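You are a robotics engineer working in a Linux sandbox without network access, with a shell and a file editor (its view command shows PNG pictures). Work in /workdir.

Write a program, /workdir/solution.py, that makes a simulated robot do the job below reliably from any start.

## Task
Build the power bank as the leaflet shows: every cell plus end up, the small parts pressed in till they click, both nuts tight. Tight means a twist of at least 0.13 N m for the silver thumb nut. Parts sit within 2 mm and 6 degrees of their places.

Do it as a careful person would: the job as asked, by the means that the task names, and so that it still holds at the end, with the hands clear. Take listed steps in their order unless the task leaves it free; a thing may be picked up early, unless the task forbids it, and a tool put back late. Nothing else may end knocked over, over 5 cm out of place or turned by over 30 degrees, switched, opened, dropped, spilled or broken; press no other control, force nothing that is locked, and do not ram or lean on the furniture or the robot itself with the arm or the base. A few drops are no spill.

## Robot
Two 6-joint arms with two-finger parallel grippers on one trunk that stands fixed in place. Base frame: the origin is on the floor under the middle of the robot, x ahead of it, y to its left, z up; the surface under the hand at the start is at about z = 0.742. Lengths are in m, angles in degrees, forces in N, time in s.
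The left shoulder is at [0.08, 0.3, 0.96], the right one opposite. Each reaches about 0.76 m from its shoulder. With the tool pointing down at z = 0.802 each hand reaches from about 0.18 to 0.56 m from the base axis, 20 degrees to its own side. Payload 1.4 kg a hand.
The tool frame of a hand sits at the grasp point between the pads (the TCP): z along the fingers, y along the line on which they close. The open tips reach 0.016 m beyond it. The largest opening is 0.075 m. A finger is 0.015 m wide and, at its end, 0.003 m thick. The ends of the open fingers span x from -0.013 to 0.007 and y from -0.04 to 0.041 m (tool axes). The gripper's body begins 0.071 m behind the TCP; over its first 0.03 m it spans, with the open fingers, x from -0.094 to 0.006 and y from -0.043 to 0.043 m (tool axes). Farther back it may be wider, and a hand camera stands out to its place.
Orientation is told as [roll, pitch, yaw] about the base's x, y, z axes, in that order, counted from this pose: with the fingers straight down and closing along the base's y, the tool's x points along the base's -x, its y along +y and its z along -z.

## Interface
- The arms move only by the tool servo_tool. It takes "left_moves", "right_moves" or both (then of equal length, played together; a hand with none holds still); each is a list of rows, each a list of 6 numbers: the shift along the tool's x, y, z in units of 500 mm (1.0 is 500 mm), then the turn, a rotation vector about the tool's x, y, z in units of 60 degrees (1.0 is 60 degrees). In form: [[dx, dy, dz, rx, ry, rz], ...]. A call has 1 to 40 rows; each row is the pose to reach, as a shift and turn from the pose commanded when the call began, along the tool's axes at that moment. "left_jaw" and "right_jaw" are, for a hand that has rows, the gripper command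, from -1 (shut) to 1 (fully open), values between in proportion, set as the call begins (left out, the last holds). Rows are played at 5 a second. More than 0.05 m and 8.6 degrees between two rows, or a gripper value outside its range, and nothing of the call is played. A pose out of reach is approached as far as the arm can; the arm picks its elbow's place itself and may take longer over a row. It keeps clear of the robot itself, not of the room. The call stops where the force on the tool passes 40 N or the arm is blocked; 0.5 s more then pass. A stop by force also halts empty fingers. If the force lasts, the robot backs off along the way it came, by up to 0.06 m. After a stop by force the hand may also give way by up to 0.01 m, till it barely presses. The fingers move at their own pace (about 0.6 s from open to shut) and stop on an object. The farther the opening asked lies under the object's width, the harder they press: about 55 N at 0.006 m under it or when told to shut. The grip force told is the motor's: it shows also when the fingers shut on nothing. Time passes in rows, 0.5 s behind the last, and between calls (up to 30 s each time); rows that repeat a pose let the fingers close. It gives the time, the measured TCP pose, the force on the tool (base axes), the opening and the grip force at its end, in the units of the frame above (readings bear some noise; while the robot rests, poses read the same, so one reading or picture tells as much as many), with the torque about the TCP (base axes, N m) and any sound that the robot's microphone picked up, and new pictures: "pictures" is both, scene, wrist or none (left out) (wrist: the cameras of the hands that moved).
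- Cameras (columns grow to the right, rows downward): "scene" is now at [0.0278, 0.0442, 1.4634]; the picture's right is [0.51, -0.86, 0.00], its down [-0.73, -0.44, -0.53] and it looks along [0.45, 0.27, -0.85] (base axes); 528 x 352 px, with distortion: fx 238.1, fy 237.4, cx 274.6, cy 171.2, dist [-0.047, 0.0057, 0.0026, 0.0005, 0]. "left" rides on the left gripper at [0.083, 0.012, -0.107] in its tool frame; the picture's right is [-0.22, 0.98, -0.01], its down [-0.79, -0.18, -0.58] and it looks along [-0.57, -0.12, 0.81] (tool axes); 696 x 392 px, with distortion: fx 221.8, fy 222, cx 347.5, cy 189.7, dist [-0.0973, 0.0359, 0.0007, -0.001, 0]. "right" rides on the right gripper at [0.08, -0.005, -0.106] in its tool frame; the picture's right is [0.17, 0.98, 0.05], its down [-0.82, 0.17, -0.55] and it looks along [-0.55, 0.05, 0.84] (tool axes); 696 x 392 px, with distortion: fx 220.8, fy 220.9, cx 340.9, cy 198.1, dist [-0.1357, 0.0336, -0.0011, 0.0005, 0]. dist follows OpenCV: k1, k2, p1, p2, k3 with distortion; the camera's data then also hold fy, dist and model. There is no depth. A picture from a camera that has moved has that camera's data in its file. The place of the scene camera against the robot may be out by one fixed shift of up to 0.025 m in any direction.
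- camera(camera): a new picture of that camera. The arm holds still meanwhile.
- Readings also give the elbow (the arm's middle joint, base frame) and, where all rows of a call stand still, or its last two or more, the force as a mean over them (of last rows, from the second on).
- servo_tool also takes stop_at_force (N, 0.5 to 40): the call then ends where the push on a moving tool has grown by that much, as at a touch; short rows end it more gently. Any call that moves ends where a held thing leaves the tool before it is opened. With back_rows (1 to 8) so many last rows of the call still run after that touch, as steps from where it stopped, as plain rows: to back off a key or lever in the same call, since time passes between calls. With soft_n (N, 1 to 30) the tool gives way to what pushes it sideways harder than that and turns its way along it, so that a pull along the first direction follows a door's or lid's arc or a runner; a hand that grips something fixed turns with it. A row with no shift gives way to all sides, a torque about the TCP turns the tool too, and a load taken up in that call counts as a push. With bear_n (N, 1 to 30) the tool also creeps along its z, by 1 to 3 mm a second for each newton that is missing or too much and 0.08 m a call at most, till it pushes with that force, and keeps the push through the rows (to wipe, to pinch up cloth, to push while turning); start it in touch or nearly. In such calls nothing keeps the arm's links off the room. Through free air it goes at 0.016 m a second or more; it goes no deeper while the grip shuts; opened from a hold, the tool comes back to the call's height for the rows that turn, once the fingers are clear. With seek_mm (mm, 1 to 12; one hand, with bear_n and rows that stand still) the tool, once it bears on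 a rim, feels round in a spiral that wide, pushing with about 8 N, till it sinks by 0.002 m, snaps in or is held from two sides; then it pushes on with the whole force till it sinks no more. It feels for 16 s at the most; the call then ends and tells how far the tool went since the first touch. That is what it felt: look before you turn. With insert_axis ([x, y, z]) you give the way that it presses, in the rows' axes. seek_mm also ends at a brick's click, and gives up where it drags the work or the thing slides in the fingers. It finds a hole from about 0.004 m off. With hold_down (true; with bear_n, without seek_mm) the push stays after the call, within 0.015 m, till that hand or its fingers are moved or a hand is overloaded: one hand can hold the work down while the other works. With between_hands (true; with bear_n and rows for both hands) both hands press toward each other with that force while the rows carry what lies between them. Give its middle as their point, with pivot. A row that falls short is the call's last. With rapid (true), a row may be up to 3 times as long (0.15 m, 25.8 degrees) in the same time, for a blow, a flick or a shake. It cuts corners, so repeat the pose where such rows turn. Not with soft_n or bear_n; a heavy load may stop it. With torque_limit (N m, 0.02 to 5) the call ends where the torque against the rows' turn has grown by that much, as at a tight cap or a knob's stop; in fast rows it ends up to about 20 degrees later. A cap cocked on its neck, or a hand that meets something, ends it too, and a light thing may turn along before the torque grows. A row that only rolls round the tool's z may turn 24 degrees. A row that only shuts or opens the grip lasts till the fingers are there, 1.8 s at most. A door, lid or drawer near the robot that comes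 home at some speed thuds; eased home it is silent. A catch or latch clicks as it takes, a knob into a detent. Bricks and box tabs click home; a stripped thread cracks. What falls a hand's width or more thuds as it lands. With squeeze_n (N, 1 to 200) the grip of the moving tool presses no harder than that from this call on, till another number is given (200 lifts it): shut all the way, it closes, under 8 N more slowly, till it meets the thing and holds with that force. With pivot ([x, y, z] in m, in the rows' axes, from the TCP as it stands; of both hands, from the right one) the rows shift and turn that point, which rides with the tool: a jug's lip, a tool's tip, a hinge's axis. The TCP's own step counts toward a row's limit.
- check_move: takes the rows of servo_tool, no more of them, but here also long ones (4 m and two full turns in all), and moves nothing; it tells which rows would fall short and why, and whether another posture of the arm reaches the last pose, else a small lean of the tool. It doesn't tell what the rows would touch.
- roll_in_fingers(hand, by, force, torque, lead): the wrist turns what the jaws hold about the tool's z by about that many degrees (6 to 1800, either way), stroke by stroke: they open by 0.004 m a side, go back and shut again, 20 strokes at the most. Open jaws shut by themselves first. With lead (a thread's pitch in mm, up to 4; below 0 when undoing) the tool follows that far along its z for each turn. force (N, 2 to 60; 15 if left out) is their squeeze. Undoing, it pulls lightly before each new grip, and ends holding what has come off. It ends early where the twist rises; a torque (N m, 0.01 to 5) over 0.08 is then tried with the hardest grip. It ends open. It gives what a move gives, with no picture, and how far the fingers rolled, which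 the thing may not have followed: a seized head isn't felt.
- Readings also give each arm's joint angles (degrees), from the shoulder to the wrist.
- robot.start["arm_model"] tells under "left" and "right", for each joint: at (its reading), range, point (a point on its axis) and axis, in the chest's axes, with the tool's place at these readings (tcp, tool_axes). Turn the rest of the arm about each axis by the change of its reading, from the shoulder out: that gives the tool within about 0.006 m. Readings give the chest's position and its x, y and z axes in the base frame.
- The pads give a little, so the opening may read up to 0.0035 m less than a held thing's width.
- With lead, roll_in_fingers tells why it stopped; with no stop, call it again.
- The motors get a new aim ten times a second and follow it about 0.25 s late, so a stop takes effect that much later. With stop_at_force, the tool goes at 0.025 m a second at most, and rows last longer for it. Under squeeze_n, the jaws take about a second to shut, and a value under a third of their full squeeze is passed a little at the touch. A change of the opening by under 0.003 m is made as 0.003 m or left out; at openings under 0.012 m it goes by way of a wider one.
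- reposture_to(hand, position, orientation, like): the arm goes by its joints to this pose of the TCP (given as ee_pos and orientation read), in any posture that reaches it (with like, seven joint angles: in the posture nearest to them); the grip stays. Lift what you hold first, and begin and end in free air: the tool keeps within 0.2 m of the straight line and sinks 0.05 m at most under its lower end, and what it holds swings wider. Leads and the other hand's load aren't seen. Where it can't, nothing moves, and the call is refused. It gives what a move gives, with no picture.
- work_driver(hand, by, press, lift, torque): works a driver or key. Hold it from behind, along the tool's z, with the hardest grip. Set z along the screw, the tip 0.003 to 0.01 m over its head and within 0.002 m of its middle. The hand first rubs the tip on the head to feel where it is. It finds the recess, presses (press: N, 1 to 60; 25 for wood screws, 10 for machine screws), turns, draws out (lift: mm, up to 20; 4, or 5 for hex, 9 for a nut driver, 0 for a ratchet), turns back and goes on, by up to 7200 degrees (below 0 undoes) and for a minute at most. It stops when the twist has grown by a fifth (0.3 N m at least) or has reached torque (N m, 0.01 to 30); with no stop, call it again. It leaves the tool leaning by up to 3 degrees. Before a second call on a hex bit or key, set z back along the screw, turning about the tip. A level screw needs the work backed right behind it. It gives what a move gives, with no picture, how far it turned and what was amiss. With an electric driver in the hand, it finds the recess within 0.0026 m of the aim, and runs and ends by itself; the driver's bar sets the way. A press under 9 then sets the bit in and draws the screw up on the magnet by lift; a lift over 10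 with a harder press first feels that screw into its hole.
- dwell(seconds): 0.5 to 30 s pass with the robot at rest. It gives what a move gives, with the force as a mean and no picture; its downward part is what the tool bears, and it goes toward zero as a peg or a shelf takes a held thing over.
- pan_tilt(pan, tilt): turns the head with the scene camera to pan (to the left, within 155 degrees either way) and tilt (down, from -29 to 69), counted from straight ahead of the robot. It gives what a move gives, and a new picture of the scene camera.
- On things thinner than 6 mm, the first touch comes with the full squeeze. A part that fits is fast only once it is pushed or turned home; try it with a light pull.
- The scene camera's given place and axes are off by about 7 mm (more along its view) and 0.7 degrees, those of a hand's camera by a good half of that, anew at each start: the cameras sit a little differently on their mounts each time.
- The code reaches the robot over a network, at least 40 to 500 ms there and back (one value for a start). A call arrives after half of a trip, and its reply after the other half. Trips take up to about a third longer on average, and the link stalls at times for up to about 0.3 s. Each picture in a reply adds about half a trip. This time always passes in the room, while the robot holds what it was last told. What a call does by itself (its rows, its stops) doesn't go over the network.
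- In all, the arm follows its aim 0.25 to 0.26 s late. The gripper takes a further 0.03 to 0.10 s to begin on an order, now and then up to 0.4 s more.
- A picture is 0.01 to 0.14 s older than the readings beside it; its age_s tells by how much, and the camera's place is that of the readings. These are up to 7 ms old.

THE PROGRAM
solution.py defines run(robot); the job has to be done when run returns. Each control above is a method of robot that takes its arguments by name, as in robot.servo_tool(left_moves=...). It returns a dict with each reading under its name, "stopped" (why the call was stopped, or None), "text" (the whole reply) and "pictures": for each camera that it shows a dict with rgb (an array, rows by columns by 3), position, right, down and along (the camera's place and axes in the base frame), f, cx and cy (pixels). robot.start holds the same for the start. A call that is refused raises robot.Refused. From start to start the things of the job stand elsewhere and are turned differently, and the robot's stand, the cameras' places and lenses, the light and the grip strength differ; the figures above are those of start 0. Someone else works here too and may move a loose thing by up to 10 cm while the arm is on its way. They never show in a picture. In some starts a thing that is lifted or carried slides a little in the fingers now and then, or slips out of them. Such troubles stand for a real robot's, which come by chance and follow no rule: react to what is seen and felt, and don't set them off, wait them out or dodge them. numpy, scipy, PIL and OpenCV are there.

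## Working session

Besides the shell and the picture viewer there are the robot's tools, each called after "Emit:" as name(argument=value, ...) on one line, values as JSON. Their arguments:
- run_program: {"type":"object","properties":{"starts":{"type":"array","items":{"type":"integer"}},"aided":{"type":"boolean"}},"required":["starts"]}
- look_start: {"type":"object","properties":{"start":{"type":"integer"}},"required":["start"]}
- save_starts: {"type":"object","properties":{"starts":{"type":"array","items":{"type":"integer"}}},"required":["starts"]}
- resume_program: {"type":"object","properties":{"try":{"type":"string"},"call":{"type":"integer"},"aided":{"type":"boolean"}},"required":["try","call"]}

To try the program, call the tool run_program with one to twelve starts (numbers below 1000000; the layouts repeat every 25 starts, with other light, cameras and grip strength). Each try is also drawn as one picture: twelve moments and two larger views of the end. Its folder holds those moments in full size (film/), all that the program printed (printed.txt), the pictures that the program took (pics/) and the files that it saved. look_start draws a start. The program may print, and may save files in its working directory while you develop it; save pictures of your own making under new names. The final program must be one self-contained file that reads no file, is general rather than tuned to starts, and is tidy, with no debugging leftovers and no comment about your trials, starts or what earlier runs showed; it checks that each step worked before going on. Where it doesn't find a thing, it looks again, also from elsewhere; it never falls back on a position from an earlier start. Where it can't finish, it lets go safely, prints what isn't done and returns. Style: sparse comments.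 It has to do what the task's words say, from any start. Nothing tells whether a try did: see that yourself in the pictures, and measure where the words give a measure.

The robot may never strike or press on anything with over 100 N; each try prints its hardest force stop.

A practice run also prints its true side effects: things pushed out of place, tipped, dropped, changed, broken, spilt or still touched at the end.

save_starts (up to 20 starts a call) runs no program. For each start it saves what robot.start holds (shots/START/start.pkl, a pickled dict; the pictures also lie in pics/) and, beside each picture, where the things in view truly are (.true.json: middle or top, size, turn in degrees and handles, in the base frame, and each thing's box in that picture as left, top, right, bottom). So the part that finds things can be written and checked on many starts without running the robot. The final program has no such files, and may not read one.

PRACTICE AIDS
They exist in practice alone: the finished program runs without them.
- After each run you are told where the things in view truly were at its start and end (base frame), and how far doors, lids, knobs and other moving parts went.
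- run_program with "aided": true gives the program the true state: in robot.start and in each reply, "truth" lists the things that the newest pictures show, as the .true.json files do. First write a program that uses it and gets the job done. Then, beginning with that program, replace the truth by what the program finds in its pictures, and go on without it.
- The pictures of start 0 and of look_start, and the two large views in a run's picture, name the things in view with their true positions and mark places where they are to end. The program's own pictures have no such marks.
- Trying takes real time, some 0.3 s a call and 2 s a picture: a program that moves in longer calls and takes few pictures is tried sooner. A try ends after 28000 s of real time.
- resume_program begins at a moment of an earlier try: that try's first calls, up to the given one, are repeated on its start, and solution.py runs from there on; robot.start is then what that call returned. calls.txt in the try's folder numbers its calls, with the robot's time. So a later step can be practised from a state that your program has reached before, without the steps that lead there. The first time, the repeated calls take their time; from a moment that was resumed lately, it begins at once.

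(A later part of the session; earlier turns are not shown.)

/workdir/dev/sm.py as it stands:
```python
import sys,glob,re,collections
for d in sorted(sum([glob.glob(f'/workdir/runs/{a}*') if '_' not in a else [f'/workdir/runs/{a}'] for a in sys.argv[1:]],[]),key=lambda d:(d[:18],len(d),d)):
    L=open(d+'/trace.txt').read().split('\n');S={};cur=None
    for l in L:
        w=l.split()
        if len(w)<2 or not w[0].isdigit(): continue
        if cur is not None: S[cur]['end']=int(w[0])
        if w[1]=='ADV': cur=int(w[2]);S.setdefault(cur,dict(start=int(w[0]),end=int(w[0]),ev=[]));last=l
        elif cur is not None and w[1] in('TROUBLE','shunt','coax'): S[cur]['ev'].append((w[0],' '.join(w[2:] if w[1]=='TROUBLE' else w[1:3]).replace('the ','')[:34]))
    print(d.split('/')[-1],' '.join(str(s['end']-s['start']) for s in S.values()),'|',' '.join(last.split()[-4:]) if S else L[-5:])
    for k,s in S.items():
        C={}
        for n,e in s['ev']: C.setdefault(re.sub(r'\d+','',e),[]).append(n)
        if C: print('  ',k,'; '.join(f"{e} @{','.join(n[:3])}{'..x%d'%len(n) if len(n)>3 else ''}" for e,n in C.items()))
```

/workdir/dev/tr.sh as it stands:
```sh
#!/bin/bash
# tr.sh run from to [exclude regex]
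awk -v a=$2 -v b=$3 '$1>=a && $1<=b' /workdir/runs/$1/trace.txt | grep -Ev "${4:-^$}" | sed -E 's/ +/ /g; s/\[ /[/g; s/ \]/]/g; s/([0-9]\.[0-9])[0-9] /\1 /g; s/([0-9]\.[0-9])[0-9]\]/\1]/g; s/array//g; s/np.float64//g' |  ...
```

Emit:
run_program(starts=[500,501,502,503,504,505,506,507,508,509,510,511])

```text
start 500: the program ran to its end; ended at 3447 s after 1113 calls; force stops 0; side effects: none; picture: runs/056_start500/film.png
truly, at the start (base frame, m): pink round cell middle [0.352, 0.479, 0.772], turned -164.0 degrees; pink round cell middle [0.628, 0.405, 0.772], turned -110.0 degrees; pink round cell middle [0.41, 0.459, 0.777], turned -52.0 degrees; pink round cell middle [0.336, 0.253, 0.772], turned -50.0 degrees; green round cell middle [0.456, 0.472, 0.777], turned -120.0 degrees; green round cell middle [0.527, 0.318, 0.772], turned 95.0 degrees; green round cell middle [0.273, 0.509, 0.772], turned 155.0 degrees; green round cell middle [0.423, 0.414, 0.777], turned -56.0 degrees; teal case sleeve middle [0.583, 0.472, 0.775], turned -2.0 degrees; yellow contact plate middle [0.574, 0.048, 0.756], turned -74.0 degrees; black top plate middle [0.616, 0.225, 0.755], turned -63.0 degrees; blue charge board middle [0.503, 0.068, 0.756], turned 88.0 degrees; white port block middle [0.703, 0.037, 0.749], turned -147.0 degrees; square lamp chip middle [0.522, -0.065, 0.756], turned 122.0 degrees; silver thumb nut middle [0.388, 0.141, 0.748], turned 63.0 degrees; silver thumb nut middle [0.366, 0.198, 0.748], turned -158.0 degrees
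truly, at the end (base frame, m): teal case sleeve middle [0.458, 0.223, 0.797], turned -86.0 degrees; black top plate middle [0.458, 0.224, 0.833], turned -86.0 degrees; white port block middle [0.459, 0.201, 0.829], turned -87.0 degrees; silver thumb nut middle [0.455, 0.27, 0.842], turned -125.0 degrees; silver thumb nut middle [0.461, 0.177, 0.842], turned -118.0 degrees; white lamp dome middle [0.458, 0.226, 0.839], turned -122.0 degrees; red push button middle [0.457, 0.248, 0.837], turned 0.0 degrees; black rubber bed middle [0.451, -0.325, 0.756], turned 133.0 degrees; gold phone body middle [0.516, -0.263, 0.758], turned 133.0 degrees; wooden cell block middle [0.439, 0.443, 0.75], turned -74.0 degrees; grey parts mat middle [0.516, -0.263, 0.748], turned -137.0 degrees; new phone screen middle [0.582, -0.202, 0.755], turned 133.0 degrees; black cell base middle [0.458, 0.223, 0.796], turned -86.0 degrees
built 18

start 501: the program ran to its end; ended at 2809 s after 999 calls; force stops 0; side effects: none; picture: runs/056_start501/film.png
truly, at the start (base frame, m): pink round cell middle [0.494, 0.647, 0.767], turned -4.0 degrees; pink round cell middle [0.465, 0.513, 0.772], turned -152.0 degrees; pink round cell middle [0.278, 0.578, 0.767], turned 40.0 degrees; pink round cell middle [0.357, 0.46, 0.767], turned 89.0 degrees; green round cell middle [0.468, 0.565, 0.772], turned 55.0 degrees; green round cell middle [0.463, 0.462, 0.772], turned -17.0 degrees; green round cell middle [0.419, 0.697, 0.767], turned -106.0 degrees; green round cell middle [0.28, 0.476, 0.767], turned 109.0 degrees; teal case sleeve middle [0.294, 0.339, 0.769], turned 36.0 degrees; yellow contact plate middle [0.649, 0.172, 0.748], turned 86.0 degrees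; black top plate middle [0.549, 0.352, 0.748], turned -98.0 degrees; blue charge board middle [0.576, 0.189, 0.748], turned 105.0 degrees; white port block middle [0.339, 0.158, 0.741], turned -108.0 degrees; square lamp chip middle [0.59, 0.061, 0.748], turned 70.0 degrees; silver thumb nut middle [0.335, 0.253, 0.74], turned -35.0 degrees; silver thumb nut middle [0.255, 0.097, 0.74], turned -56.0 degrees
truly, at the end (base frame, m): teal case sleeve middle [0.457, 0.339, 0.794], turned 102.0 degrees; black top plate middle [0.457, 0.339, 0.833], turned -78.0 degrees; white port block middle [0.461, 0.316, 0.828], turned -79.0 degrees; silver thumb nut middle [0.446, 0.389, 0.843], turned 120.0 degrees; silver thumb nut middle [0.467, 0.29, 0.843], turned -27.0 degrees; white lamp dome middle [0.457, 0.341, 0.839], turned 64.0 degrees; red push button middle [0.452, 0.365, 0.837], turned -139.0 degrees; wooden cell block middle [0.436, 0.539, 0.742], turned -92.0 degrees; black cell base middle [0.457, 0.34, 0.792], turned -78.0 degrees; black rubber bed middle [0.601, -0.222, 0.746], turned -168.0 degrees; gold phone body middle [0.581, -0.128, 0.748], turned -168.0 degrees; grey parts mat middle [0.581, -0.128, 0.739], turned -78.0 degrees; new phone screen middle [0.56, -0.034, 0.746], turned -168.0 degrees
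built 18

start 502: the program ran to its end; ended at 3199 s after 1115 calls; force stops 0; side effects: none; picture: runs/056_start502/film.png
truly, at the start (base frame, m): pink round cell middle [0.579, 0.262, 0.77], turned -67.0 degrees; pink round cell middle [0.526, 0.172, 0.77], turned 69.0 degrees; pink round cell middle [0.396, 0.24, 0.765], turned -170.0 degrees; pink round cell middle [0.605, 0.307, 0.77], turned -25.0 degrees; green round cell middle [0.481, 0.198, 0.77], turned -76.0 degrees; green round cell middle [0.507, 0.243, 0.77], turned -180.0 degrees; green round cell middle [0.493, 0.307, 0.765], turned 133.0 degrees; green round cell middle [0.553, 0.217, 0.77], turned 55.0 degrees; teal case sleeve middle [0.67, 0.271, 0.768], turned 60.0 degrees; yellow contact plate middle [0.569, -0.159, 0.746], turned 90.0 degrees; black top plate middle [0.647, 0.093, 0.746], turned 121.0 degrees; blue charge board middle [0.494, -0.126, 0.746], turned -107.0 degrees; white port block middle [0.506, -0.289, 0.742], turned -125.0 degrees; square lamp chip middle [0.486, -0.253, 0.746], turned 101.0 degrees; silver thumb nut middle [0.555, 0.13, 0.738], turned -19.0 degrees; silver thumb nut middle [0.466, -0.203, 0.742], turned 91.0 degrees
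truly, at the end (base frame, m): teal case sleeve middle [0.488, 0.043, 0.793], turned -105.0 degrees; black top plate middle [0.488, 0.044, 0.832], turned -105.0 degrees; blue charge board middle [0.489, 0.043, 0.819], turned -105.0 degrees; white port block middle [0.483, 0.019, 0.827], turned -106.0 degrees; silver thumb nut middle [0.475, -0.006, 0.842], turned 27.0 degrees; silver thumb nut middle [0.502, 0.093, 0.842], turned -161.0 degrees; white lamp dome middle [0.489, 0.046, 0.839], turned 57.0 degrees; red push button middle [0.495, 0.07, 0.837], turned 165.0 degrees; new phone screen middle [0.409, -0.342, 0.745], turned 168.0 degrees; gold phone body middle [0.392, -0.425, 0.747], turned 168.0 degrees; grey parts mat middle [0.392, -0.425, 0.737], turned -102.0 degrees; black rubber bed middle [0.374, -0.509, 0.746], turned 168.0 degrees; wooden cell block middle [0.528, 0.252, 0.74], turned -123.0 degrees; blue parts mat middle [0.503, -0.183, 0.737], turned -94.0 degrees
built 18

start 503: the program ran to its end; ended at 3889 s after 1284 calls; force stops 0; side effects: none; picture: runs/056_start503/film.png
truly, at the start (base frame, m): pink round cell middle [0.544, 0.504, 0.782], turned -107.0 degrees; pink round cell middle [0.536, 0.28, 0.787], turned 163.0 degrees; pink round cell middle [0.331, 0.328, 0.782], turned 155.0 degrees; pink round cell middle [0.419, 0.228, 0.757], turned -86.0 degrees; green round cell middle [0.532, 0.385, 0.787], turned 33.0 degrees; green round cell middle [0.534, 0.333, 0.787], turned 89.0 degrees; green round cell middle [0.415, 0.485, 0.782], turned 17.0 degrees; green round cell middle [0.287, 0.263, 0.782], turned -122.0 degrees; teal case sleeve middle [0.64, 0.39, 0.784], turned -97.0 degrees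; yellow contact plate middle [0.614, -0.047, 0.761], turned 91.0 degrees; black top plate middle [0.622, 0.209, 0.762], turned -90.0 degrees; blue charge board middle [0.544, -0.015, 0.761], turned 86.0 degrees; white port block middle [0.353, 0.076, 0.755], turned -72.0 degrees; square lamp chip middle [0.553, -0.157, 0.761], turned -106.0 degrees; silver thumb nut middle [0.667, -0.003, 0.754], turned -139.0 degrees; silver thumb nut middle [0.396, 0.139, 0.754], turned 143.0 degrees
truly, at the end (base frame, m): teal case sleeve middle [0.504, 0.139, 0.809], turned 90.0 degrees; black top plate middle [0.503, 0.139, 0.849], turned -89.0 degrees; white port block middle [0.504, 0.115, 0.844], turned -88.0 degrees; silver thumb nut middle [0.504, 0.088, 0.859], turned 93.0 degrees; silver thumb nut middle [0.503, 0.191, 0.859], turned 177.0 degrees; white lamp dome middle [0.503, 0.141, 0.856], turned -164.0 degrees; red push button middle [0.503, 0.166, 0.854], turned 160.0 degrees; gold phone body middle [0.531, -0.344, 0.762], turned -179.0 degrees; grey parts mat middle [0.531, -0.344, 0.753], turned -89.0 degrees; new phone screen middle [0.53, -0.248, 0.76], turned -179.0 degrees; wooden cell block middle [0.502, 0.358, 0.756], turned -89.0 degrees; black rubber bed middle [0.532, -0.44, 0.761], turned -179.0 degrees; black cell base middle [0.504, 0.139, 0.807], turned -89.0 degrees; blue parts mat middle [0.557, -0.074, 0.753], turned -86.0 degrees
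built 18

start 504: the program ran to its end; ended at 6882 s after 2007 calls; force stops 0; side effects: none; picture: runs/056_start504/film.png
truly, at the start (base frame, m): pink round cell middle [0.6, 0.214, 0.782], turned -169.0 degrees; pink round cell middle [0.651, -0.011, 0.782], turned 152.0 degrees; pink round cell middle [0.482, 0.115, 0.787], turned 6.0 degrees; pink round cell middle [0.481, 0.064, 0.787], turned 17.0 degrees; green round cell middle [0.533, 0.114, 0.787], turned -135.0 degrees; green round cell middle [0.531, 0.012, 0.787], turned -148.0 degrees; green round cell middle [0.433, 0.228, 0.782], turned 53.0 degrees; green round cell middle [0.48, 0.013, 0.787], turned -75.0 degrees; teal case sleeve middle [0.727, 0.078, 0.784], turned -124.0 degrees; yellow contact plate middle [0.572, -0.308, 0.762], turned 95.0 degrees; black top plate middle [0.604, -0.107, 0.764], turned 94.0 degrees; blue charge board middle [0.507, -0.258, 0.762], turned -109.0 degrees; white port block middle [0.303, -0.194, 0.757], turned -57.0 degrees; square lamp chip middle [0.468, -0.391, 0.762], turned 81.0 degrees; silver thumb nut middle [0.503, -0.367, 0.759], turned -155.0 degrees; silver thumb nut middle [0.353, -0.388, 0.756], turned 53.0 degrees
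truly, at the end (base frame, m): teal case sleeve middle [0.505, -0.099, 0.809], turned -105.0 degrees; black top plate middle [0.504, -0.099, 0.847], turned -105.0 degrees; blue charge board middle [0.505, -0.099, 0.834], turned -105.0 degrees; white port block middle [0.499, -0.123, 0.842], turned -104.0 degrees; square lamp chip middle [0.506, -0.097, 0.838], turned 165.0 degrees; silver thumb nut middle [0.471, -0.393, 0.769], turned 164.0 degrees; silver thumb nut middle [0.518, -0.051, 0.857], turned -78.0 degrees; white lamp dome middle [0.385, -0.094, 0.758], turned -97.0 degrees; red push button middle [0.264, -0.178, 0.756], turned 62.0 degrees; new phone screen middle [0.429, -0.478, 0.762], turned 165.0 degrees; gold phone body middle [0.404, -0.572, 0.764], turned 165.0 degrees; grey parts mat middle [0.404, -0.572, 0.755], turned -105.0 degrees; blue parts mat middle [0.503, -0.315, 0.754], turned -105.0 degrees; black rubber bed middle [0.38, -0.666, 0.763], turned 165.0 degrees; wooden cell block middle [0.499, 0.092, 0.758], turned -88.0 degrees; black cell base middle [0.505, -0.099, 0.807], turned -105.0 degrees
CAP 15

start 505: the program ran to its end; ended at 4323 s after 1383 calls; force stops 0; side effects: none; picture: runs/056_start505/film.png
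truly, at the start (base frame, m): pink round cell middle [0.484, 0.38, 0.768], turned 66.0 degrees; pink round cell middle [0.53, 0.388, 0.768], turned -63.0 degrees; pink round cell middle [0.545, 0.295, 0.768], turned 139.0 degrees; pink round cell middle [0.491, 0.334, 0.768], turned 60.0 degrees; green round cell middle [0.538, 0.341, 0.768], turned -35.0 degrees; green round cell middle [0.523, 0.434, 0.768], turned 24.0 degrees; green round cell middle [0.322, 0.285, 0.763], turned -8.0 degrees; green round cell middle [0.499, 0.287, 0.768], turned 37.0 degrees; teal case sleeve middle [0.621, 0.351, 0.765], turned 104.0 degrees; yellow contact plate middle [0.704, -0.018, 0.746], turned -93.0 degrees; black top plate middle [0.671, 0.168, 0.746], turned -70.0 degrees; blue charge board middle [0.63, -0.017, 0.746], turned 122.0 degrees; white port block middle [0.426, 0.042, 0.74], turned -10.0 degrees; square lamp chip middle [0.665, -0.142, 0.746], turned -74.0 degrees; silver thumb nut middle [0.538, 0.223, 0.74], turned 80.0 degrees; silver thumb nut middle [0.54, -0.015, 0.743], turned -93.0 degrees
truly, at the end (base frame, m): teal case sleeve middle [0.535, 0.135, 0.788], turned 102.0 degrees; black top plate middle [0.536, 0.134, 0.824], turned -78.0 degrees; white port block middle [0.54, 0.113, 0.819], turned -77.0 degrees; silver thumb nut middle [0.545, 0.09, 0.832], turned 96.0 degrees; silver thumb nut middle [0.525, 0.18, 0.832], turned 163.0 degrees; white lamp dome middle [0.535, 0.136, 0.829], turned -151.0 degrees; red push button middle [0.53, 0.158, 0.828], turned -21.0 degrees; wooden cell block middle [0.505, 0.359, 0.74], turned -79.0 degrees; new phone screen middle [0.635, -0.257, 0.746], turned -170.0 degrees; gold phone body middle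 [0.65, -0.343, 0.749], turned -170.0 degrees; grey parts mat middle [0.65, -0.343, 0.738], turned -80.0 degrees
built 18

start 506: the program ran to its end; ended at 3961 s after 1331 calls; force stops 0; side effects: none; picture: runs/056_start506/film.png
truly, at the start (base frame, m): pink round cell middle [0.478, 0.394, 0.781], turned 12.0 degrees; pink round cell middle [0.431, 0.395, 0.781], turned 27.0 degrees; pink round cell middle [0.43, 0.301, 0.781], turned 78.0 degrees; pink round cell middle [0.461, 0.194, 0.776], turned -85.0 degrees; green round cell middle [0.477, 0.347, 0.781], turned -38.0 degrees; green round cell middle [0.43, 0.348, 0.781], turned 71.0 degrees; green round cell middle [0.476, 0.3, 0.781], turned 63.0 degrees; green round cell middle [0.476, 0.254, 0.781], turned 156.0 degrees; teal case sleeve middle [0.593, 0.325, 0.779], turned 98.0 degrees; yellow contact plate middle [0.686, -0.089, 0.761], turned 102.0 degrees; black top plate middle [0.651, 0.104, 0.761], turned 100.0 degrees; blue charge board middle [0.608, -0.073, 0.761], turned 85.0 degrees; white port block middle [0.417, -0.034, 0.753], turned -38.0 degrees; square lamp chip middle [0.628, -0.199, 0.761], turned 97.0 degrees; silver thumb nut middle [0.438, 0.091, 0.752], turned 61.0 degrees; silver thumb nut middle [0.761, -0.055, 0.752], turned 102.0 degrees
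truly, at the end (base frame, m): teal case sleeve middle [0.535, 0.086, 0.801], turned 101.0 degrees; black top plate middle [0.535, 0.086, 0.837], turned -78.0 degrees; blue charge board middle [0.535, 0.085, 0.825], turned -78.0 degrees; white port block middle [0.539, 0.063, 0.832], turned -77.0 degrees; square lamp chip middle [0.534, 0.087, 0.828], turned 102.0 degrees; silver thumb nut middle [0.526, 0.131, 0.846], turned 25.0 degrees; silver thumb nut middle [0.749, -0.062, 0.755], turned 114.0 degrees; white lamp dome middle [0.483, -0.131, 0.755], turned 29.0 degrees; red push button middle [0.457, 0.023, 0.753], turned 60.0 degrees; wooden cell block middle [0.447, 0.324, 0.754], turned -90.0 degrees; new phone screen middle [0.631, -0.295, 0.759], turned -169.0 degrees; gold phone body middle [0.649, -0.39, 0.762], turned -169.0 degrees; grey parts mat middle [0.649, -0.39, 0.752], turned -79.0 degrees
FAIL 15 nut the nut was not what it seemed

start 507: the program ran to its end; ended at 3710 s after 1267 calls; force stops 0; side effects: none; picture: runs/056_start507/film.png
truly, at the start (base frame, m): pink round cell middle [0.608, 0.293, 0.765], turned -163.0 degrees; pink round cell middle [0.438, 0.25, 0.77], turned -92.0 degrees; pink round cell middle [0.431, 0.203, 0.77], turned -125.0 degrees; pink round cell middle [0.423, 0.155, 0.77], turned -24.0 degrees; green round cell middle [0.576, 0.188, 0.765], turned -45.0 degrees; green round cell middle [0.47, 0.148, 0.77], turned -120.0 degrees; green round cell middle [0.488, 0.362, 0.765], turned -51.0 degrees; green round cell middle [0.478, 0.195, 0.77], turned -63.0 degrees; teal case sleeve middle [0.65, 0.205, 0.768], turned -75.0 degrees; yellow contact plate middle [0.615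, -0.176, 0.748], turned -134.0 degrees; black top plate middle [0.654, 0.034, 0.748], turned -87.0 degrees; blue charge board middle [0.555, -0.131, 0.748], turned -117.0 degrees; white port block middle [0.546, -0.277, 0.746], turned 160.0 degrees; square lamp chip middle [0.51, -0.267, 0.748], turned 50.0 degrees; silver thumb nut middle [0.352, -0.191, 0.74], turned -117.0 degrees; silver thumb nut middle [0.334, 0.035, 0.74], turned 164.0 degrees
truly, at the end (base frame, m): teal case sleeve middle [0.504, 0.037, 0.791], turned -96.0 degrees; black top plate middle [0.504, 0.038, 0.827], turned -96.0 degrees; white port block middle [0.502, 0.013, 0.823], turned -97.0 degrees; silver thumb nut middle [0.499, -0.01, 0.836], turned -123.0 degrees; silver thumb nut middle [0.51, 0.084, 0.836], turned -6.0 degrees; white lamp dome middle [0.504, 0.039, 0.833], turned 101.0 degrees; red push button middle [0.507, 0.062, 0.831], turned 35.0 degrees; gold phone body middle [0.473, -0.447, 0.749], turned 157.0 degrees; new phone screen middle [0.508, -0.364, 0.747], turned 157.0 degrees; grey parts mat middle [0.473, -0.447, 0.74], turned -113.0 degrees; black rubber bed middle [0.437, -0.531, 0.748], turned 157.0 degrees; wooden cell block middle [0.452, 0.228, 0.742], turned -103.0 degrees; blue parts mat middle [0.549, -0.187, 0.74], turned -106.0 degrees
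built 18

start 508: the program ran to its end; ended at 2728 s after 995 calls; force stops 0; side effects: none; picture: runs/056_start508/film.png
truly, at the start (base frame, m): pink round cell middle [0.51, 0.075, 0.782], turned -61.0 degrees; pink round cell middle [0.47, 0.046, 0.782], turned 116.0 degrees; pink round cell middle [0.481, 0.116, 0.782], turned -127.0 degrees; pink round cell middle [0.43, 0.017, 0.782], turned 120.0 degrees; green round cell middle [0.551, 0.105, 0.782], turned 103.0 degrees; green round cell middle [0.4, 0.057, 0.782], turned 96.0 degrees; green round cell middle [0.661, 0.178, 0.777], turned -135.0 degrees; green round cell middle [0.441, 0.086, 0.782], turned -55.0 degrees; teal case sleeve middle [0.647, 0.036, 0.78], turned -39.0 degrees; yellow contact plate middle [0.448, -0.35, 0.758], turned 30.0 degrees; black top plate middle [0.598, -0.185, 0.759], turned -141.0 degrees; blue charge board middle [0.4, -0.287, 0.758], turned -132.0 degrees; white port block middle [0.27, -0.231, 0.752], turned 150.0 degrees; square lamp chip middle [0.331, -0.384, 0.758], turned 53.0 degrees; silver thumb nut middle [0.374, 0.0, 0.751], turned 23.0 degrees; silver thumb nut middle [0.391, -0.139, 0.751], turned 63.0 degrees
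truly, at the end (base frame, m): teal case sleeve middle [0.481, -0.137, 0.803], turned -128.0 degrees; black top plate middle [0.481, -0.138, 0.841], turned -128.0 degrees; white port block middle [0.467, -0.156, 0.836], turned 52.0 degrees; silver thumb nut middle [0.511, -0.099, 0.851], turned -169.0 degrees; silver thumb nut middle [0.451, -0.176, 0.851], turned -104.0 degrees; white lamp dome middle [0.482, -0.136, 0.848], turned -59.0 degrees; red push button middle [0.497, -0.117, 0.845], turned 66.0 degrees; new phone screen middle [0.255, -0.453, 0.758], turned 147.0 degrees; gold phone body middle [0.202, -0.535, 0.76], turned 147.0 degrees; grey parts mat middle [0.202, -0.535, 0.75], turned -123.0 degrees; blue parts mat middle [0.382, -0.335, 0.75], turned -127.0 degrees; black rubber bed middle [0.149, -0.617, 0.758], turned 147.0 degrees; wooden cell block middle [0.462, 0.073, 0.753], turned -142.0 degrees; black cell base middle [0.481, -0.137, 0.802], turned -128.0 degrees
built 18

start 509: the program ran to its end; ended at 6402 s after 1905 calls; force stops 0; side effects: none; picture: runs/056_start509/film.png
truly, at the start (base frame, m): pink round cell middle [0.525, 0.222, 0.786], turned -123.0 degrees; pink round cell middle [0.469, 0.182, 0.786], turned -51.0 degrees; pink round cell middle [0.509, 0.126, 0.786], turned -77.0 degrees; pink round cell middle [0.461, 0.134, 0.786], turned -76.0 degrees; green round cell middle [0.485, 0.279, 0.786], turned -57.0 degrees; green round cell middle [0.477, 0.231, 0.786], turned -121.0 degrees; green round cell middle [0.534, 0.271, 0.786], turned -111.0 degrees; green round cell middle [0.517, 0.174, 0.786], turned -91.0 degrees; teal case sleeve middle [0.616, 0.159, 0.783], turned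 69.0 degrees; yellow contact plate middle [0.601, -0.233, 0.764], turned -83.0 degrees; black top plate middle [0.639, -0.052, 0.763], turned 66.0 degrees; blue charge board middle [0.539, -0.188, 0.764], turned 92.0 degrees; white port block middle [0.305, -0.169, 0.756], turned -148.0 degrees; square lamp chip middle [0.506, -0.322, 0.764], turned 80.0 degrees; silver thumb nut middle [0.486, -0.334, 0.76], turned -35.0 degrees; silver thumb nut middle [0.402, -0.08, 0.755], turned -14.0 degrees
truly, at the end (base frame, m): teal case sleeve middle [0.537, -0.016, 0.807], turned -104.0 degrees; black top plate middle [0.537, -0.015, 0.844], turned -103.0 degrees; white port block middle [0.531, -0.038, 0.839], turned -104.0 degrees; silver thumb nut middle [0.525, -0.062, 0.853], turned 16.0 degrees; silver thumb nut middle [0.548, 0.031, 0.853], turned 139.0 degrees; white lamp dome middle [0.537, -0.013, 0.85], turned -101.0 degrees; red push button middle [0.543, 0.01, 0.848], turned 149.0 degrees; new phone screen middle [0.467, -0.398, 0.761], turned 166.0 degrees; gold phone body middle [0.445, -0.49, 0.764], turned 166.0 degrees; grey parts mat middle [0.445, -0.49, 0.754], turned -104.0 degrees; black rubber bed middle [0.422, -0.583, 0.762], turned 166.0 degrees; blue parts mat middle [0.536, -0.242, 0.755], turned -105.0 degrees; wooden cell block middle [0.478, 0.197, 0.757], turned -103.0 degrees
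built 18

start 510: the program ran to its end; ended at 5981 s after 1899 calls; force stops 0; side effects: none; picture: runs/056_start510/film.png
truly, at the start (base frame, m): pink round cell middle [0.523, 0.34, 0.78], turned -34.0 degrees; pink round cell middle [0.493, 0.303, 0.78], turned -143.0 degrees; pink round cell middle [0.597, 0.28, 0.78], turned -156.0 degrees; pink round cell middle [0.53, 0.273, 0.78], turned -83.0 degrees; green round cell middle [0.487, 0.37, 0.78], turned -31.0 degrees; green round cell middle [0.56, 0.31, 0.78], turned -18.0 degrees; green round cell middle [0.305, 0.287, 0.776], turned 53.0 degrees; green round cell middle [0.567, 0.243, 0.78], turned 11.0 degrees; teal case sleeve middle [0.467, 0.495, 0.778], turned -156.0 degrees; yellow contact plate middle [0.648, -0.065, 0.758], turned 112.0 degrees; black top plate middle [0.613, 0.131, 0.758], turned 87.0 degrees; blue charge board middle [0.573, -0.032, 0.758], turned 90.0 degrees; white port block middle [0.394, 0.101, 0.752], turned -67.0 degrees; square lamp chip middle [0.575, -0.183, 0.758], turned -91.0 degrees; silver thumb nut middle [0.516, -0.128, 0.755], turned 11.0 degrees; silver thumb nut middle [0.428, -0.281, 0.751], turned -145.0 degrees
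truly, at the end (base frame, m): teal case sleeve middle [0.515, 0.107, 0.801], turned 99.0 degrees; black top plate middle [0.515, 0.106, 0.836], turned -80.0 degrees; blue charge board middle [0.515, 0.106, 0.824], turned -81.0 degrees; white port block middle [0.519, 0.084, 0.832], turned -80.0 degrees; square lamp chip middle [0.515, 0.108, 0.827], turned -80.0 degrees; silver thumb nut middle [0.507, 0.152, 0.845], turned 83.0 degrees; silver thumb nut middle [0.522, 0.061, 0.845], turned 98.0 degrees; white lamp dome middle [0.706, -0.027, 0.757], turned 57.0 degrees; red push button middle [0.511, 0.131, 0.84], turned -93.0 degrees; new phone screen middle [0.603, -0.291, 0.757], turned -173.0 degrees; wooden cell block middle [0.523, 0.306, 0.753], turned -40.0 degrees; gold phone body middle [0.614, -0.38, 0.759], turned -173.0 degrees; grey parts mat middle [0.614, -0.38, 0.75], turned -83.0 degrees; black rubber bed middle [0.626, -0.468, 0.758], turned -173.0 degrees; blue parts mat middle [0.582, -0.097, 0.75], turned -86.0 degrees
FAIL 17 dome the dome was not what it seemed

start 511: the program ran to its end; ended at 5250 s after 1919 calls; force stops 0; side effects: none; picture: runs/056_start511/film.png
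truly, at the start (base frame, m): pink round cell middle [0.689, 0.167, 0.78], turned -104.0 degrees; pink round cell middle [0.565, 0.022, 0.785], turned -107.0 degrees; pink round cell middle [0.576, 0.092, 0.785], turned 159.0 degrees; pink round cell middle [0.474, -0.026, 0.78], turned -69.0 degrees; green round cell middle [0.605, 0.051, 0.785], turned 9.0 degrees; green round cell middle [0.396, -0.015, 0.78], turned -150.0 degrees; green round cell middle [0.58, 0.147, 0.78], turned 60.0 degrees; green round cell middle [0.461, 0.08, 0.78], turned 152.0 degrees; teal case sleeve middle [0.738, 0.045, 0.782], turned -139.0 degrees; yellow contact plate middle [0.431, -0.346, 0.762], turned -123.0 degrees; black top plate middle [0.564, -0.175, 0.761], turned -123.0 degrees; blue charge board middle [0.391, -0.292, 0.762], turned 44.0 degrees; white port block middle [0.323, -0.143, 0.755], turned 160.0 degrees; square lamp chip middle [0.328, -0.404, 0.762], turned 63.0 degrees; silver thumb nut middle [0.366, -0.418, 0.758], turned 72.0 degrees; silver thumb nut middle [0.375, -0.485, 0.754], turned 55.0 degrees
truly, at the end (base frame, m): teal case sleeve middle [0.459, -0.127, 0.806], turned -124.0 degrees; black top plate middle [0.459, -0.127, 0.844], turned -124.0 degrees; blue charge board middle [0.458, -0.127, 0.831], turned -124.0 degrees; white port block middle [0.445, -0.147, 0.839], turned -123.0 degrees; square lamp chip middle [0.459, -0.125, 0.835], turned 147.0 degrees; silver thumb nut middle [0.486, -0.087, 0.853], turned 82.0 degrees; silver thumb nut middle [0.431, -0.167, 0.853], turned 104.0 degrees; white lamp dome middle [0.532, -0.401, 0.757], turned -50.0 degrees; red push button middle [0.473, -0.106, 0.849], turned 65.0 degrees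; new phone screen middle [0.252, -0.454, 0.761], turned 152.0 degrees; blue parts mat middle [0.371, -0.341, 0.753], turned -120.0 degrees; gold phone body middle [0.208, -0.537, 0.763], turned 152.0 degrees; grey parts mat middle [0.208, -0.537, 0.753], turned -118.0 degrees; black rubber bed middle [0.163, -0.62, 0.762], turned 152.0 degrees; black cell base middle [0.459, -0.127, 0.804], turned -124.0 degrees; small blue mat middle [0.56, -0.179, 0.753], turned -143.0 degrees
FAIL 16 button the button is not to be seen in its place
```

```bash
cd /workdir && python dev/sm.py 056 | grep -v "has moved @[0-9,]*$" | cut -c1-330; n=$(grep -m1 "ADV 16" runs/056_start511/trace.txt | cut -d' ' -f1); W=125 dev/tr.sh 056_start511 $n $((n+200)) "trim|miss|gauge|seen \[|ADV|sunk"
```

```text
056_start500 71 40 38 45 58 45 33 46 43 36 54 68 54 29 84 224 51 49 | t 3437 cpu 165
   8 left arm fell short @426
   11 coax port @554
056_start501 55 37 38 53 35 38 43 39 57 72 58 31 47 39 96 105 59 52 | t 2798 cpu 156
   15 left arm fell short @789
056_start502 68 52 57 54 38 68 34 39 32 58 47 38 67 90 91 143 44 50 | t 3181 cpu 183
   13 shunt top @697
056_start503 73 36 34 68 40 34 35 37 49 77 72 33 58 38 220 237 47 51 | t 3874 cpu 230
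   3 shunt pink @188
   8 shunt contact @402
   9 shunt charge @451
   10 shunt lamp @528
   15 nut has moved @951; coax nut @958; nut was not caught well @994
056_start504 100 43 97 135 41 46 57 61 38 45 62 33 314 313 454 123 | t 6860 cpu 546
   0 pink cell slipped out of fingers @68
   3 shunt pink @285,317
   6 coax green @545
   12 sleeve has moved @805,856; sleeve was not caught well @836,893,941..x4; right arm fell short @867
   13 shunt top @1117; right arm fell short @1149
   14 nut has moved @1433; nut is not to be seen in its place @1597; dome was not what it seemed @1627; nut was not what it seemed @1635; right arm fell short @1757,1773
   15 shunt nut @1884; nut was not what it seemed @1912,1984,2003; button was not what it seemed @1967
056_start505 56 51 46 39 58 36 35 74 135 50 53 31 62 37 136 315 63 61 | t 4311 cpu 276
056_start506 61 50 36 52 77 33 62 57 79 57 60 43 157 58 107 297 | t 3899 cpu 431
   8 coax contact @473; shunt contact @502
   9 shunt charge @552
   12 sleeve was not caught well @724
   13 shunt top @869
056_start507 49 35 37 49 46 53 83 52 47 35 51 96 74 79 108 249 26 53 | t 3692 cpu 174
   11 port block is no longer where it w @584
056_start508 52 36 38 52 40 49 59 97 38 29 49 36 89 30 111 87 27 31 | t 2664 cpu 156
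   12 shunt sleeve @620
056_start509 149 39 50 50 63 62 62 40 91 31 45 59 86 65 202 354 348 64 | t 6393 cpu 289
   8 contact plate was not caught well @582
   12 shunt sleeve @786; sleeve has moved @809; left arm fell short @830
   13 shunt top @872
   16 shunt button @1493,1693,1725..x4; right arm fell short @1671
   17 right arm fell short @1885
056_start510 65 37 34 49 271 76 61 60 136 81 57 68 57 60 181 252 61 248 | t 5902 cpu 371
   4 green cell slipped out of fingers @429
   8 shunt contact @698,725,759; contact plate was not caught well @712; hand does not get to contact plate @753
   9 shunt charge @834
   11 port block is no longer where it w @976
   13 shunt top @1097
   17 coax dome @1651,1685,1725..x7; dome was not what it seemed @1668,1708,1780..x5; right arm fell short @1732
056_start511 73 40 44 77 37 51 34 60 28 36 70 32 55 30 267 270 670 | t 5142 cpu 443
   0 nut was not what it seemed @70
   3 pink cell slipped out of fingers @214
   16 right arm fell short @1283; button is not to be seen in its pl @1309
1249 plan button [258.1 -135.8 749.3] right 1.7 20
1261 gap 11.6 12.2
1280 depth [-0.2 -0.9 -4.8 -0.2 0.1 0.1] [-0.3 -0.3 4.8] hook
1281 driven 1.0 1.0 0.9
1282 STOP None , approached as far as the arm can: row 1 (row 1: the arm can't take that pose from this posture; short by 0.0
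1283 TROUBLE the right arm fell short 
1297 press 8 [-2.3 -1.4 6.8] 
1298 press 15 [1.3 0.1 14.6] 
1299 press 21 [0.6 0. 21.6] 
1300 press 27 [-1.1 -1.2 25.9] 
1301 press 33 [0.3 0.3 32.4] 
1305 astray [-6.2 7.2 -0.8] 0.4 0.55
1305 inspect button [2. 10.4 3. -1.5 4.2 3.1] [16, 15, 23] 0.2 0
1309 inspect button [1.1 1.8 0.8 1.9 -1.8 -0.2] [23, 22, 18] 0.2 0
1309 TROUBLE the button is not to be seen in its place 
1321 lies button [(91, 10, 0), (67, 7, 0), (90, 6, 0), (0, 6, 0), (105, 6, 0), (68, 7, 0), (106, 27, 1)]
1321 lies button [(90, 4, 0), (89, 4, 0), (67, 4, 0), (67, 3, 0), (85, 4, 0), (88, 4, 0), (67, 4, 0)]
1321 found [(button, 14), (button, 1)]
1321 lies button [(67, 7, 0), (67, 6, 0), (67, 6, 0), (180, 5, 0), (69, 7, 0), (72, 7, 0), (67, 6, 0)]
1321 lies button [(1, 4, 0), (67, 3, 0), (90, 3, 0), (90, 3, 0), (8, 4, 0), (67, 4, 0), (94, 3, 0)]
1321 found [(button, 3), (button, 2)]
1365 lies button [(90, 18, 0), (68, 18, 0), (91, 18, 0), (68, 16, 0), (84, 19, 0), (68, 18, 0), (104, 19, 0)]
1365 lies button [(67, 20, 0), (90, 18, 0), (88, 18, 0), (67, 17, 0), (66, 19, 0), (82, 19, 0), (84, 19, 0)]
1365 found [(button, 2), (button, 1)]
1365 lies button [(4, 66, 130), (176, 38, 56), (68, 35, 37), (68, 35, 37), (5, 65, 127), (174, 38, 56), (69, 35, 36)]
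1365 lies button [(90, 18, 0), (68, 18, 0), (66, 16, 0), (91, 16, 0), (86, 19, 0), (67, 18, 0), (82, 19, 0)]
1365 found [(button, 63), (button, 2)]
1378 lies button [(91, 5, 0), (90, 4, 0), (0, 3, 0), (67, 3, 0), (92, 5, 0), (89, 4, 0), (9, 4, 0)]
1378 lies button [(67, 4, 0), (90, 3, 0), (91, 3, 0), (0, 2, 0), (68, 3, 0), (84, 0, 0), (95, 3, 0)]
1378 found [(button, 4), (button, 2)]
1378 lies button [(91, 23, 1), (1, 19, 0), (89, 19, 0), (89, 19, 0), (91, 23, 1), (9, 18, 0), (103, 25, 4)]
1378 found [(button, 20)]
1423 lies button [(67, 18, 0), (67, 17, 0), (90, 17, 0), (89, 16, 0), (63, 17, 0), (65, 17, 0), (96, 16, 0)]
1423 lies button [(90, 17, 0), (90, 15, 0), (67, 15, 0), (68, 14, 0), (82, 17, 0), (99, 18, 0), (70, 16, 0)]
1423 found [(button, 2), (button, 2)]
1423 lies button [(90, 17, 0), (68, 16, 0), (91, 15, 0), (68, 14, 0), (82, 17, 0), (71, 16, 0), (101, 17, 0)]
1423 found [(button, 2)]
1434 lies button [(67, 4, 0), (67, 3, 0), (90, 2, 0), (90, 2, 0), (71, 3, 0), (72, 4, 0), (88, 2, 0)]
1434 found [(button, 3)]
1434 lies button [(2, 43, 37), (67, 26, 7), (178, 25, 6), (67, 25, 4), (4, 42, 35), (64, 25, 4), (177, 24, 4)]
1434 lies button [(179, 7, 0), (180, 7, 0), (89, 6, 0), (67, 6, 0), (170, 6, 0), (172, 6, 0), (106, 6, 0)]
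1434 found [(button, 43), (button, 3)]
```

```bash
cd /workdir && python - <<'E'
import json
for l in open('runs/056_start511/log.jsonl'):
    d=json.loads(l)
    if 1262<=d['n']<=1310 and (d.get('heard') or d['n'] in (1281,1282,1283)): print(d['n'],d['call'],d.get('heard'),d.get('right_joint angles'),d.get('right_finger_gap'),d['text'][:330] if d['n']==1282 else '')
E
W=150 dev/tr.sh 056_start511 1262 1310 "trim|sunk|press"; grep -n "def find_parts" -A42 src/30_scene.py; grep -n "def track" -A20 src/30_scene.py; tail -45 src/70_job.py | head -8
```

```text
1281 camera None None None 
1282 servo_tool None [25.6, 33.6, 0.0, 85.9, 39.6, 80.9, -28.3] 0.0257 time: 3546.9
left_ee_pos: [0.3508, 0.0265, 0.8481]
left_orientation: [4.9, -18.2, -126.5]
left_force: [-1.4, 1.6, 1.0]
left_mean force: [-1.74, 1.57, 0.16]
left_ft_torque: [0.07, -0.02, 0.06]
left_finger_gap: 0.0188
left_gripper_force: 0.0
left_joint angles: [42.0, 27.9, 0.0, 99.3, 45.8, 72.5, -82.6]
left_elbow: [0.1671, 0.2041,
1283 reposture_to None [25.6, 33.5, 0.0, 85.9, 39.6, 80.8, -28.3] 0.0257 
1262 gauge [-0.3 0.3 0. 0.5 0.4 -0.3] [36] 0.9 None
1262 ADV 16 button t 3489 cpu 256
1268 gauge [0.7 -1.3 1.3 -0.1 1.1 -0.2] [32, 26] 0.6 (([0.4, -0. , -0.4]), 0.85, [22, 32], (0.24))
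1270 miss [-1.1 1.3 -0.6] 0.5 104
1280 depth [-0.2 -0.9 -4.8 -0.2 0.1 0.1] [-0.3 -0.3 4.8] hook
1281 gauge [0.9 -0.3 0.9 1.1 0.9 -0.1] [28, 22] 0.8 (([0.6, -0. , 0.5]), 0.85, [8, 18], (0.24))
1281 driven 1.0 1.0 0.9
1282 STOP None , approached as far as the arm can: row 1 (row 1: the arm can't take that pose from this posture; short by 0.0 m and 4.0 degrees)
1283 TROUBLE the right arm fell short 
1283 ADV 16 button t 3548 cpu 258
1284 ADV 16 button t 3556 cpu 258
1289 miss [1.3 1.3 -0.9] 1.6 25
1291 miss [-1.6 0.1 0.5] 1.5 23
1293 miss [0.5 -0.9 0.7] 0.9 24
1305 astray [-6.2 7.2 -0.8] 0.4 0.55
1305 inspect button [2. 10.4 3. -1.5 4.2 3.1] [16, 15, 23] 0.2 0
1309 inspect button [1.1 1.8 0.8 1.9 -1.8 -0.2] [23, 22, 18] 0.2 0
1309 TROUBLE the button is not to be seen in its place 
1309 ADV 16 button t 3615 cpu 261
309:    def find_parts(self, mosaic, any_lie=False, least=0.25):
310-        """Adds the missing things that the mosaic's views show, and returns them."""
311-        known = len(self.things)
312-        for name, wanted in self.missing().items():
313-            found = sorted(self.candidates(mosaic, name, wanted, any_lie), key=merit, reverse=True)
314-            trace("found", [(t, round(100 * merit(t))) for t in found])
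315-            for thing in found:
316-                plain = merit(thing) / thing.shape.plainness ** any_lie > least + 0.05 * (not thing.upright)
317-                if plain and name in self.missing() and self.is_free(thing):
318-                    self.things.append(thing)
319-        return self.things[known:]
320-
321-    def find_holder(self, mosaic):
322-        shape, best = self.shapes["holder in jig"], (0.3, None, None)
323-        rests = [shift(z=self.level + z) for z in np.arange(-12, 12, 4) * MM]
324-        for trial, scale in itertools.product(mosaic.candidates(shape, rests, 3), (0.95 * MM, MM, 1.05 * MM)):
325-            shape.scale, thing = scale, Thing(shape, trial.T)
326-            views = best_views(mosaic.views, thing, 6)
327-            best = max(best, (search(thing.doubt(3, 4, 0.05, 4), views), thing, scale), key=lambda item: item[0])
328-        trace("holder", best)
329-        if best[1] is None:
330-            raise Trouble("the cell holder is not to be seen")
331-        _, both, shape.scale = best
332-        mosaic.maps.clear()
333-        views = best_views(mosaic.views, both, 14)
334-        fit([both.doubt(3, 3, 0.05, 3)], views, (), (3, 2, 2, 1.5), rescale=True)
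335-        for other in self.shapes.values():
336-            other.scale = shape.scale
337-        self.level = both.T[2, 3] - 7.5 * shape.scale
338-        self.holder, jig = (Thing(self.shapes[name], both.T).doubt(1, 0.2, 0.05, 1) for name in ("holder", "jig"))
339-        self.things, self.stack = [self.holder, jig], [self.holder]
340-        fit(self.things, views)
200:    def track(self, base, views, **options):
201-        """Finds a part of the stack anew, farther afield if it is not about where it was, and moves the rest with it."""
202-        before, others = base.T, [thing for thing in self.things if thing is not base]
203-        fit([base.doubt(0.7, 0.1, 0.01, 0.7)], views, others, **options)
204-        if base.agreement < 0.5:
205-            rival = Thing(base.shape, before).doubt(10, 0.1, 0.01, 7)
206-            search(rival, views, others, 800)
207-            fit([rival.doubt(1, 0.1, 0.01, 1)], views, others)
208-            trace("   astray", offset(before, rival.T)[[0, 1, 5]] / [MM, MM, DEG], round(base.agreement, 2), round(rival.agreement, 2))
209-            if rival.agreement > max(base.agreement + 0.15, 0.45):
210-                base.T = rival.T
211-        for thing in self.stack:
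212-            if thing is not base:
213-                thing.T = base.T @ inv(before) @ thing.T
214-
215-    def neighbours(self, thing, room=0.015):
216-        return [t for t in self.loose() if t is not thing and t.shape.distance(t.T, thing.middle) < thing.radius + room]
217-
218-    def is_real(self, thing):
219-        """Whether the thing rests on something, and is neither a picture on a leaflet nor one that is known already."""
220-        lift = -thing.reach(-UP) - self.level
        elif self.leads or not self.scene.loose(seat.name):
            self.seek()
        elif seated:
            return self.finish(seated, seat) and seated
        else:
            self.fetch(seat)
        return None
```

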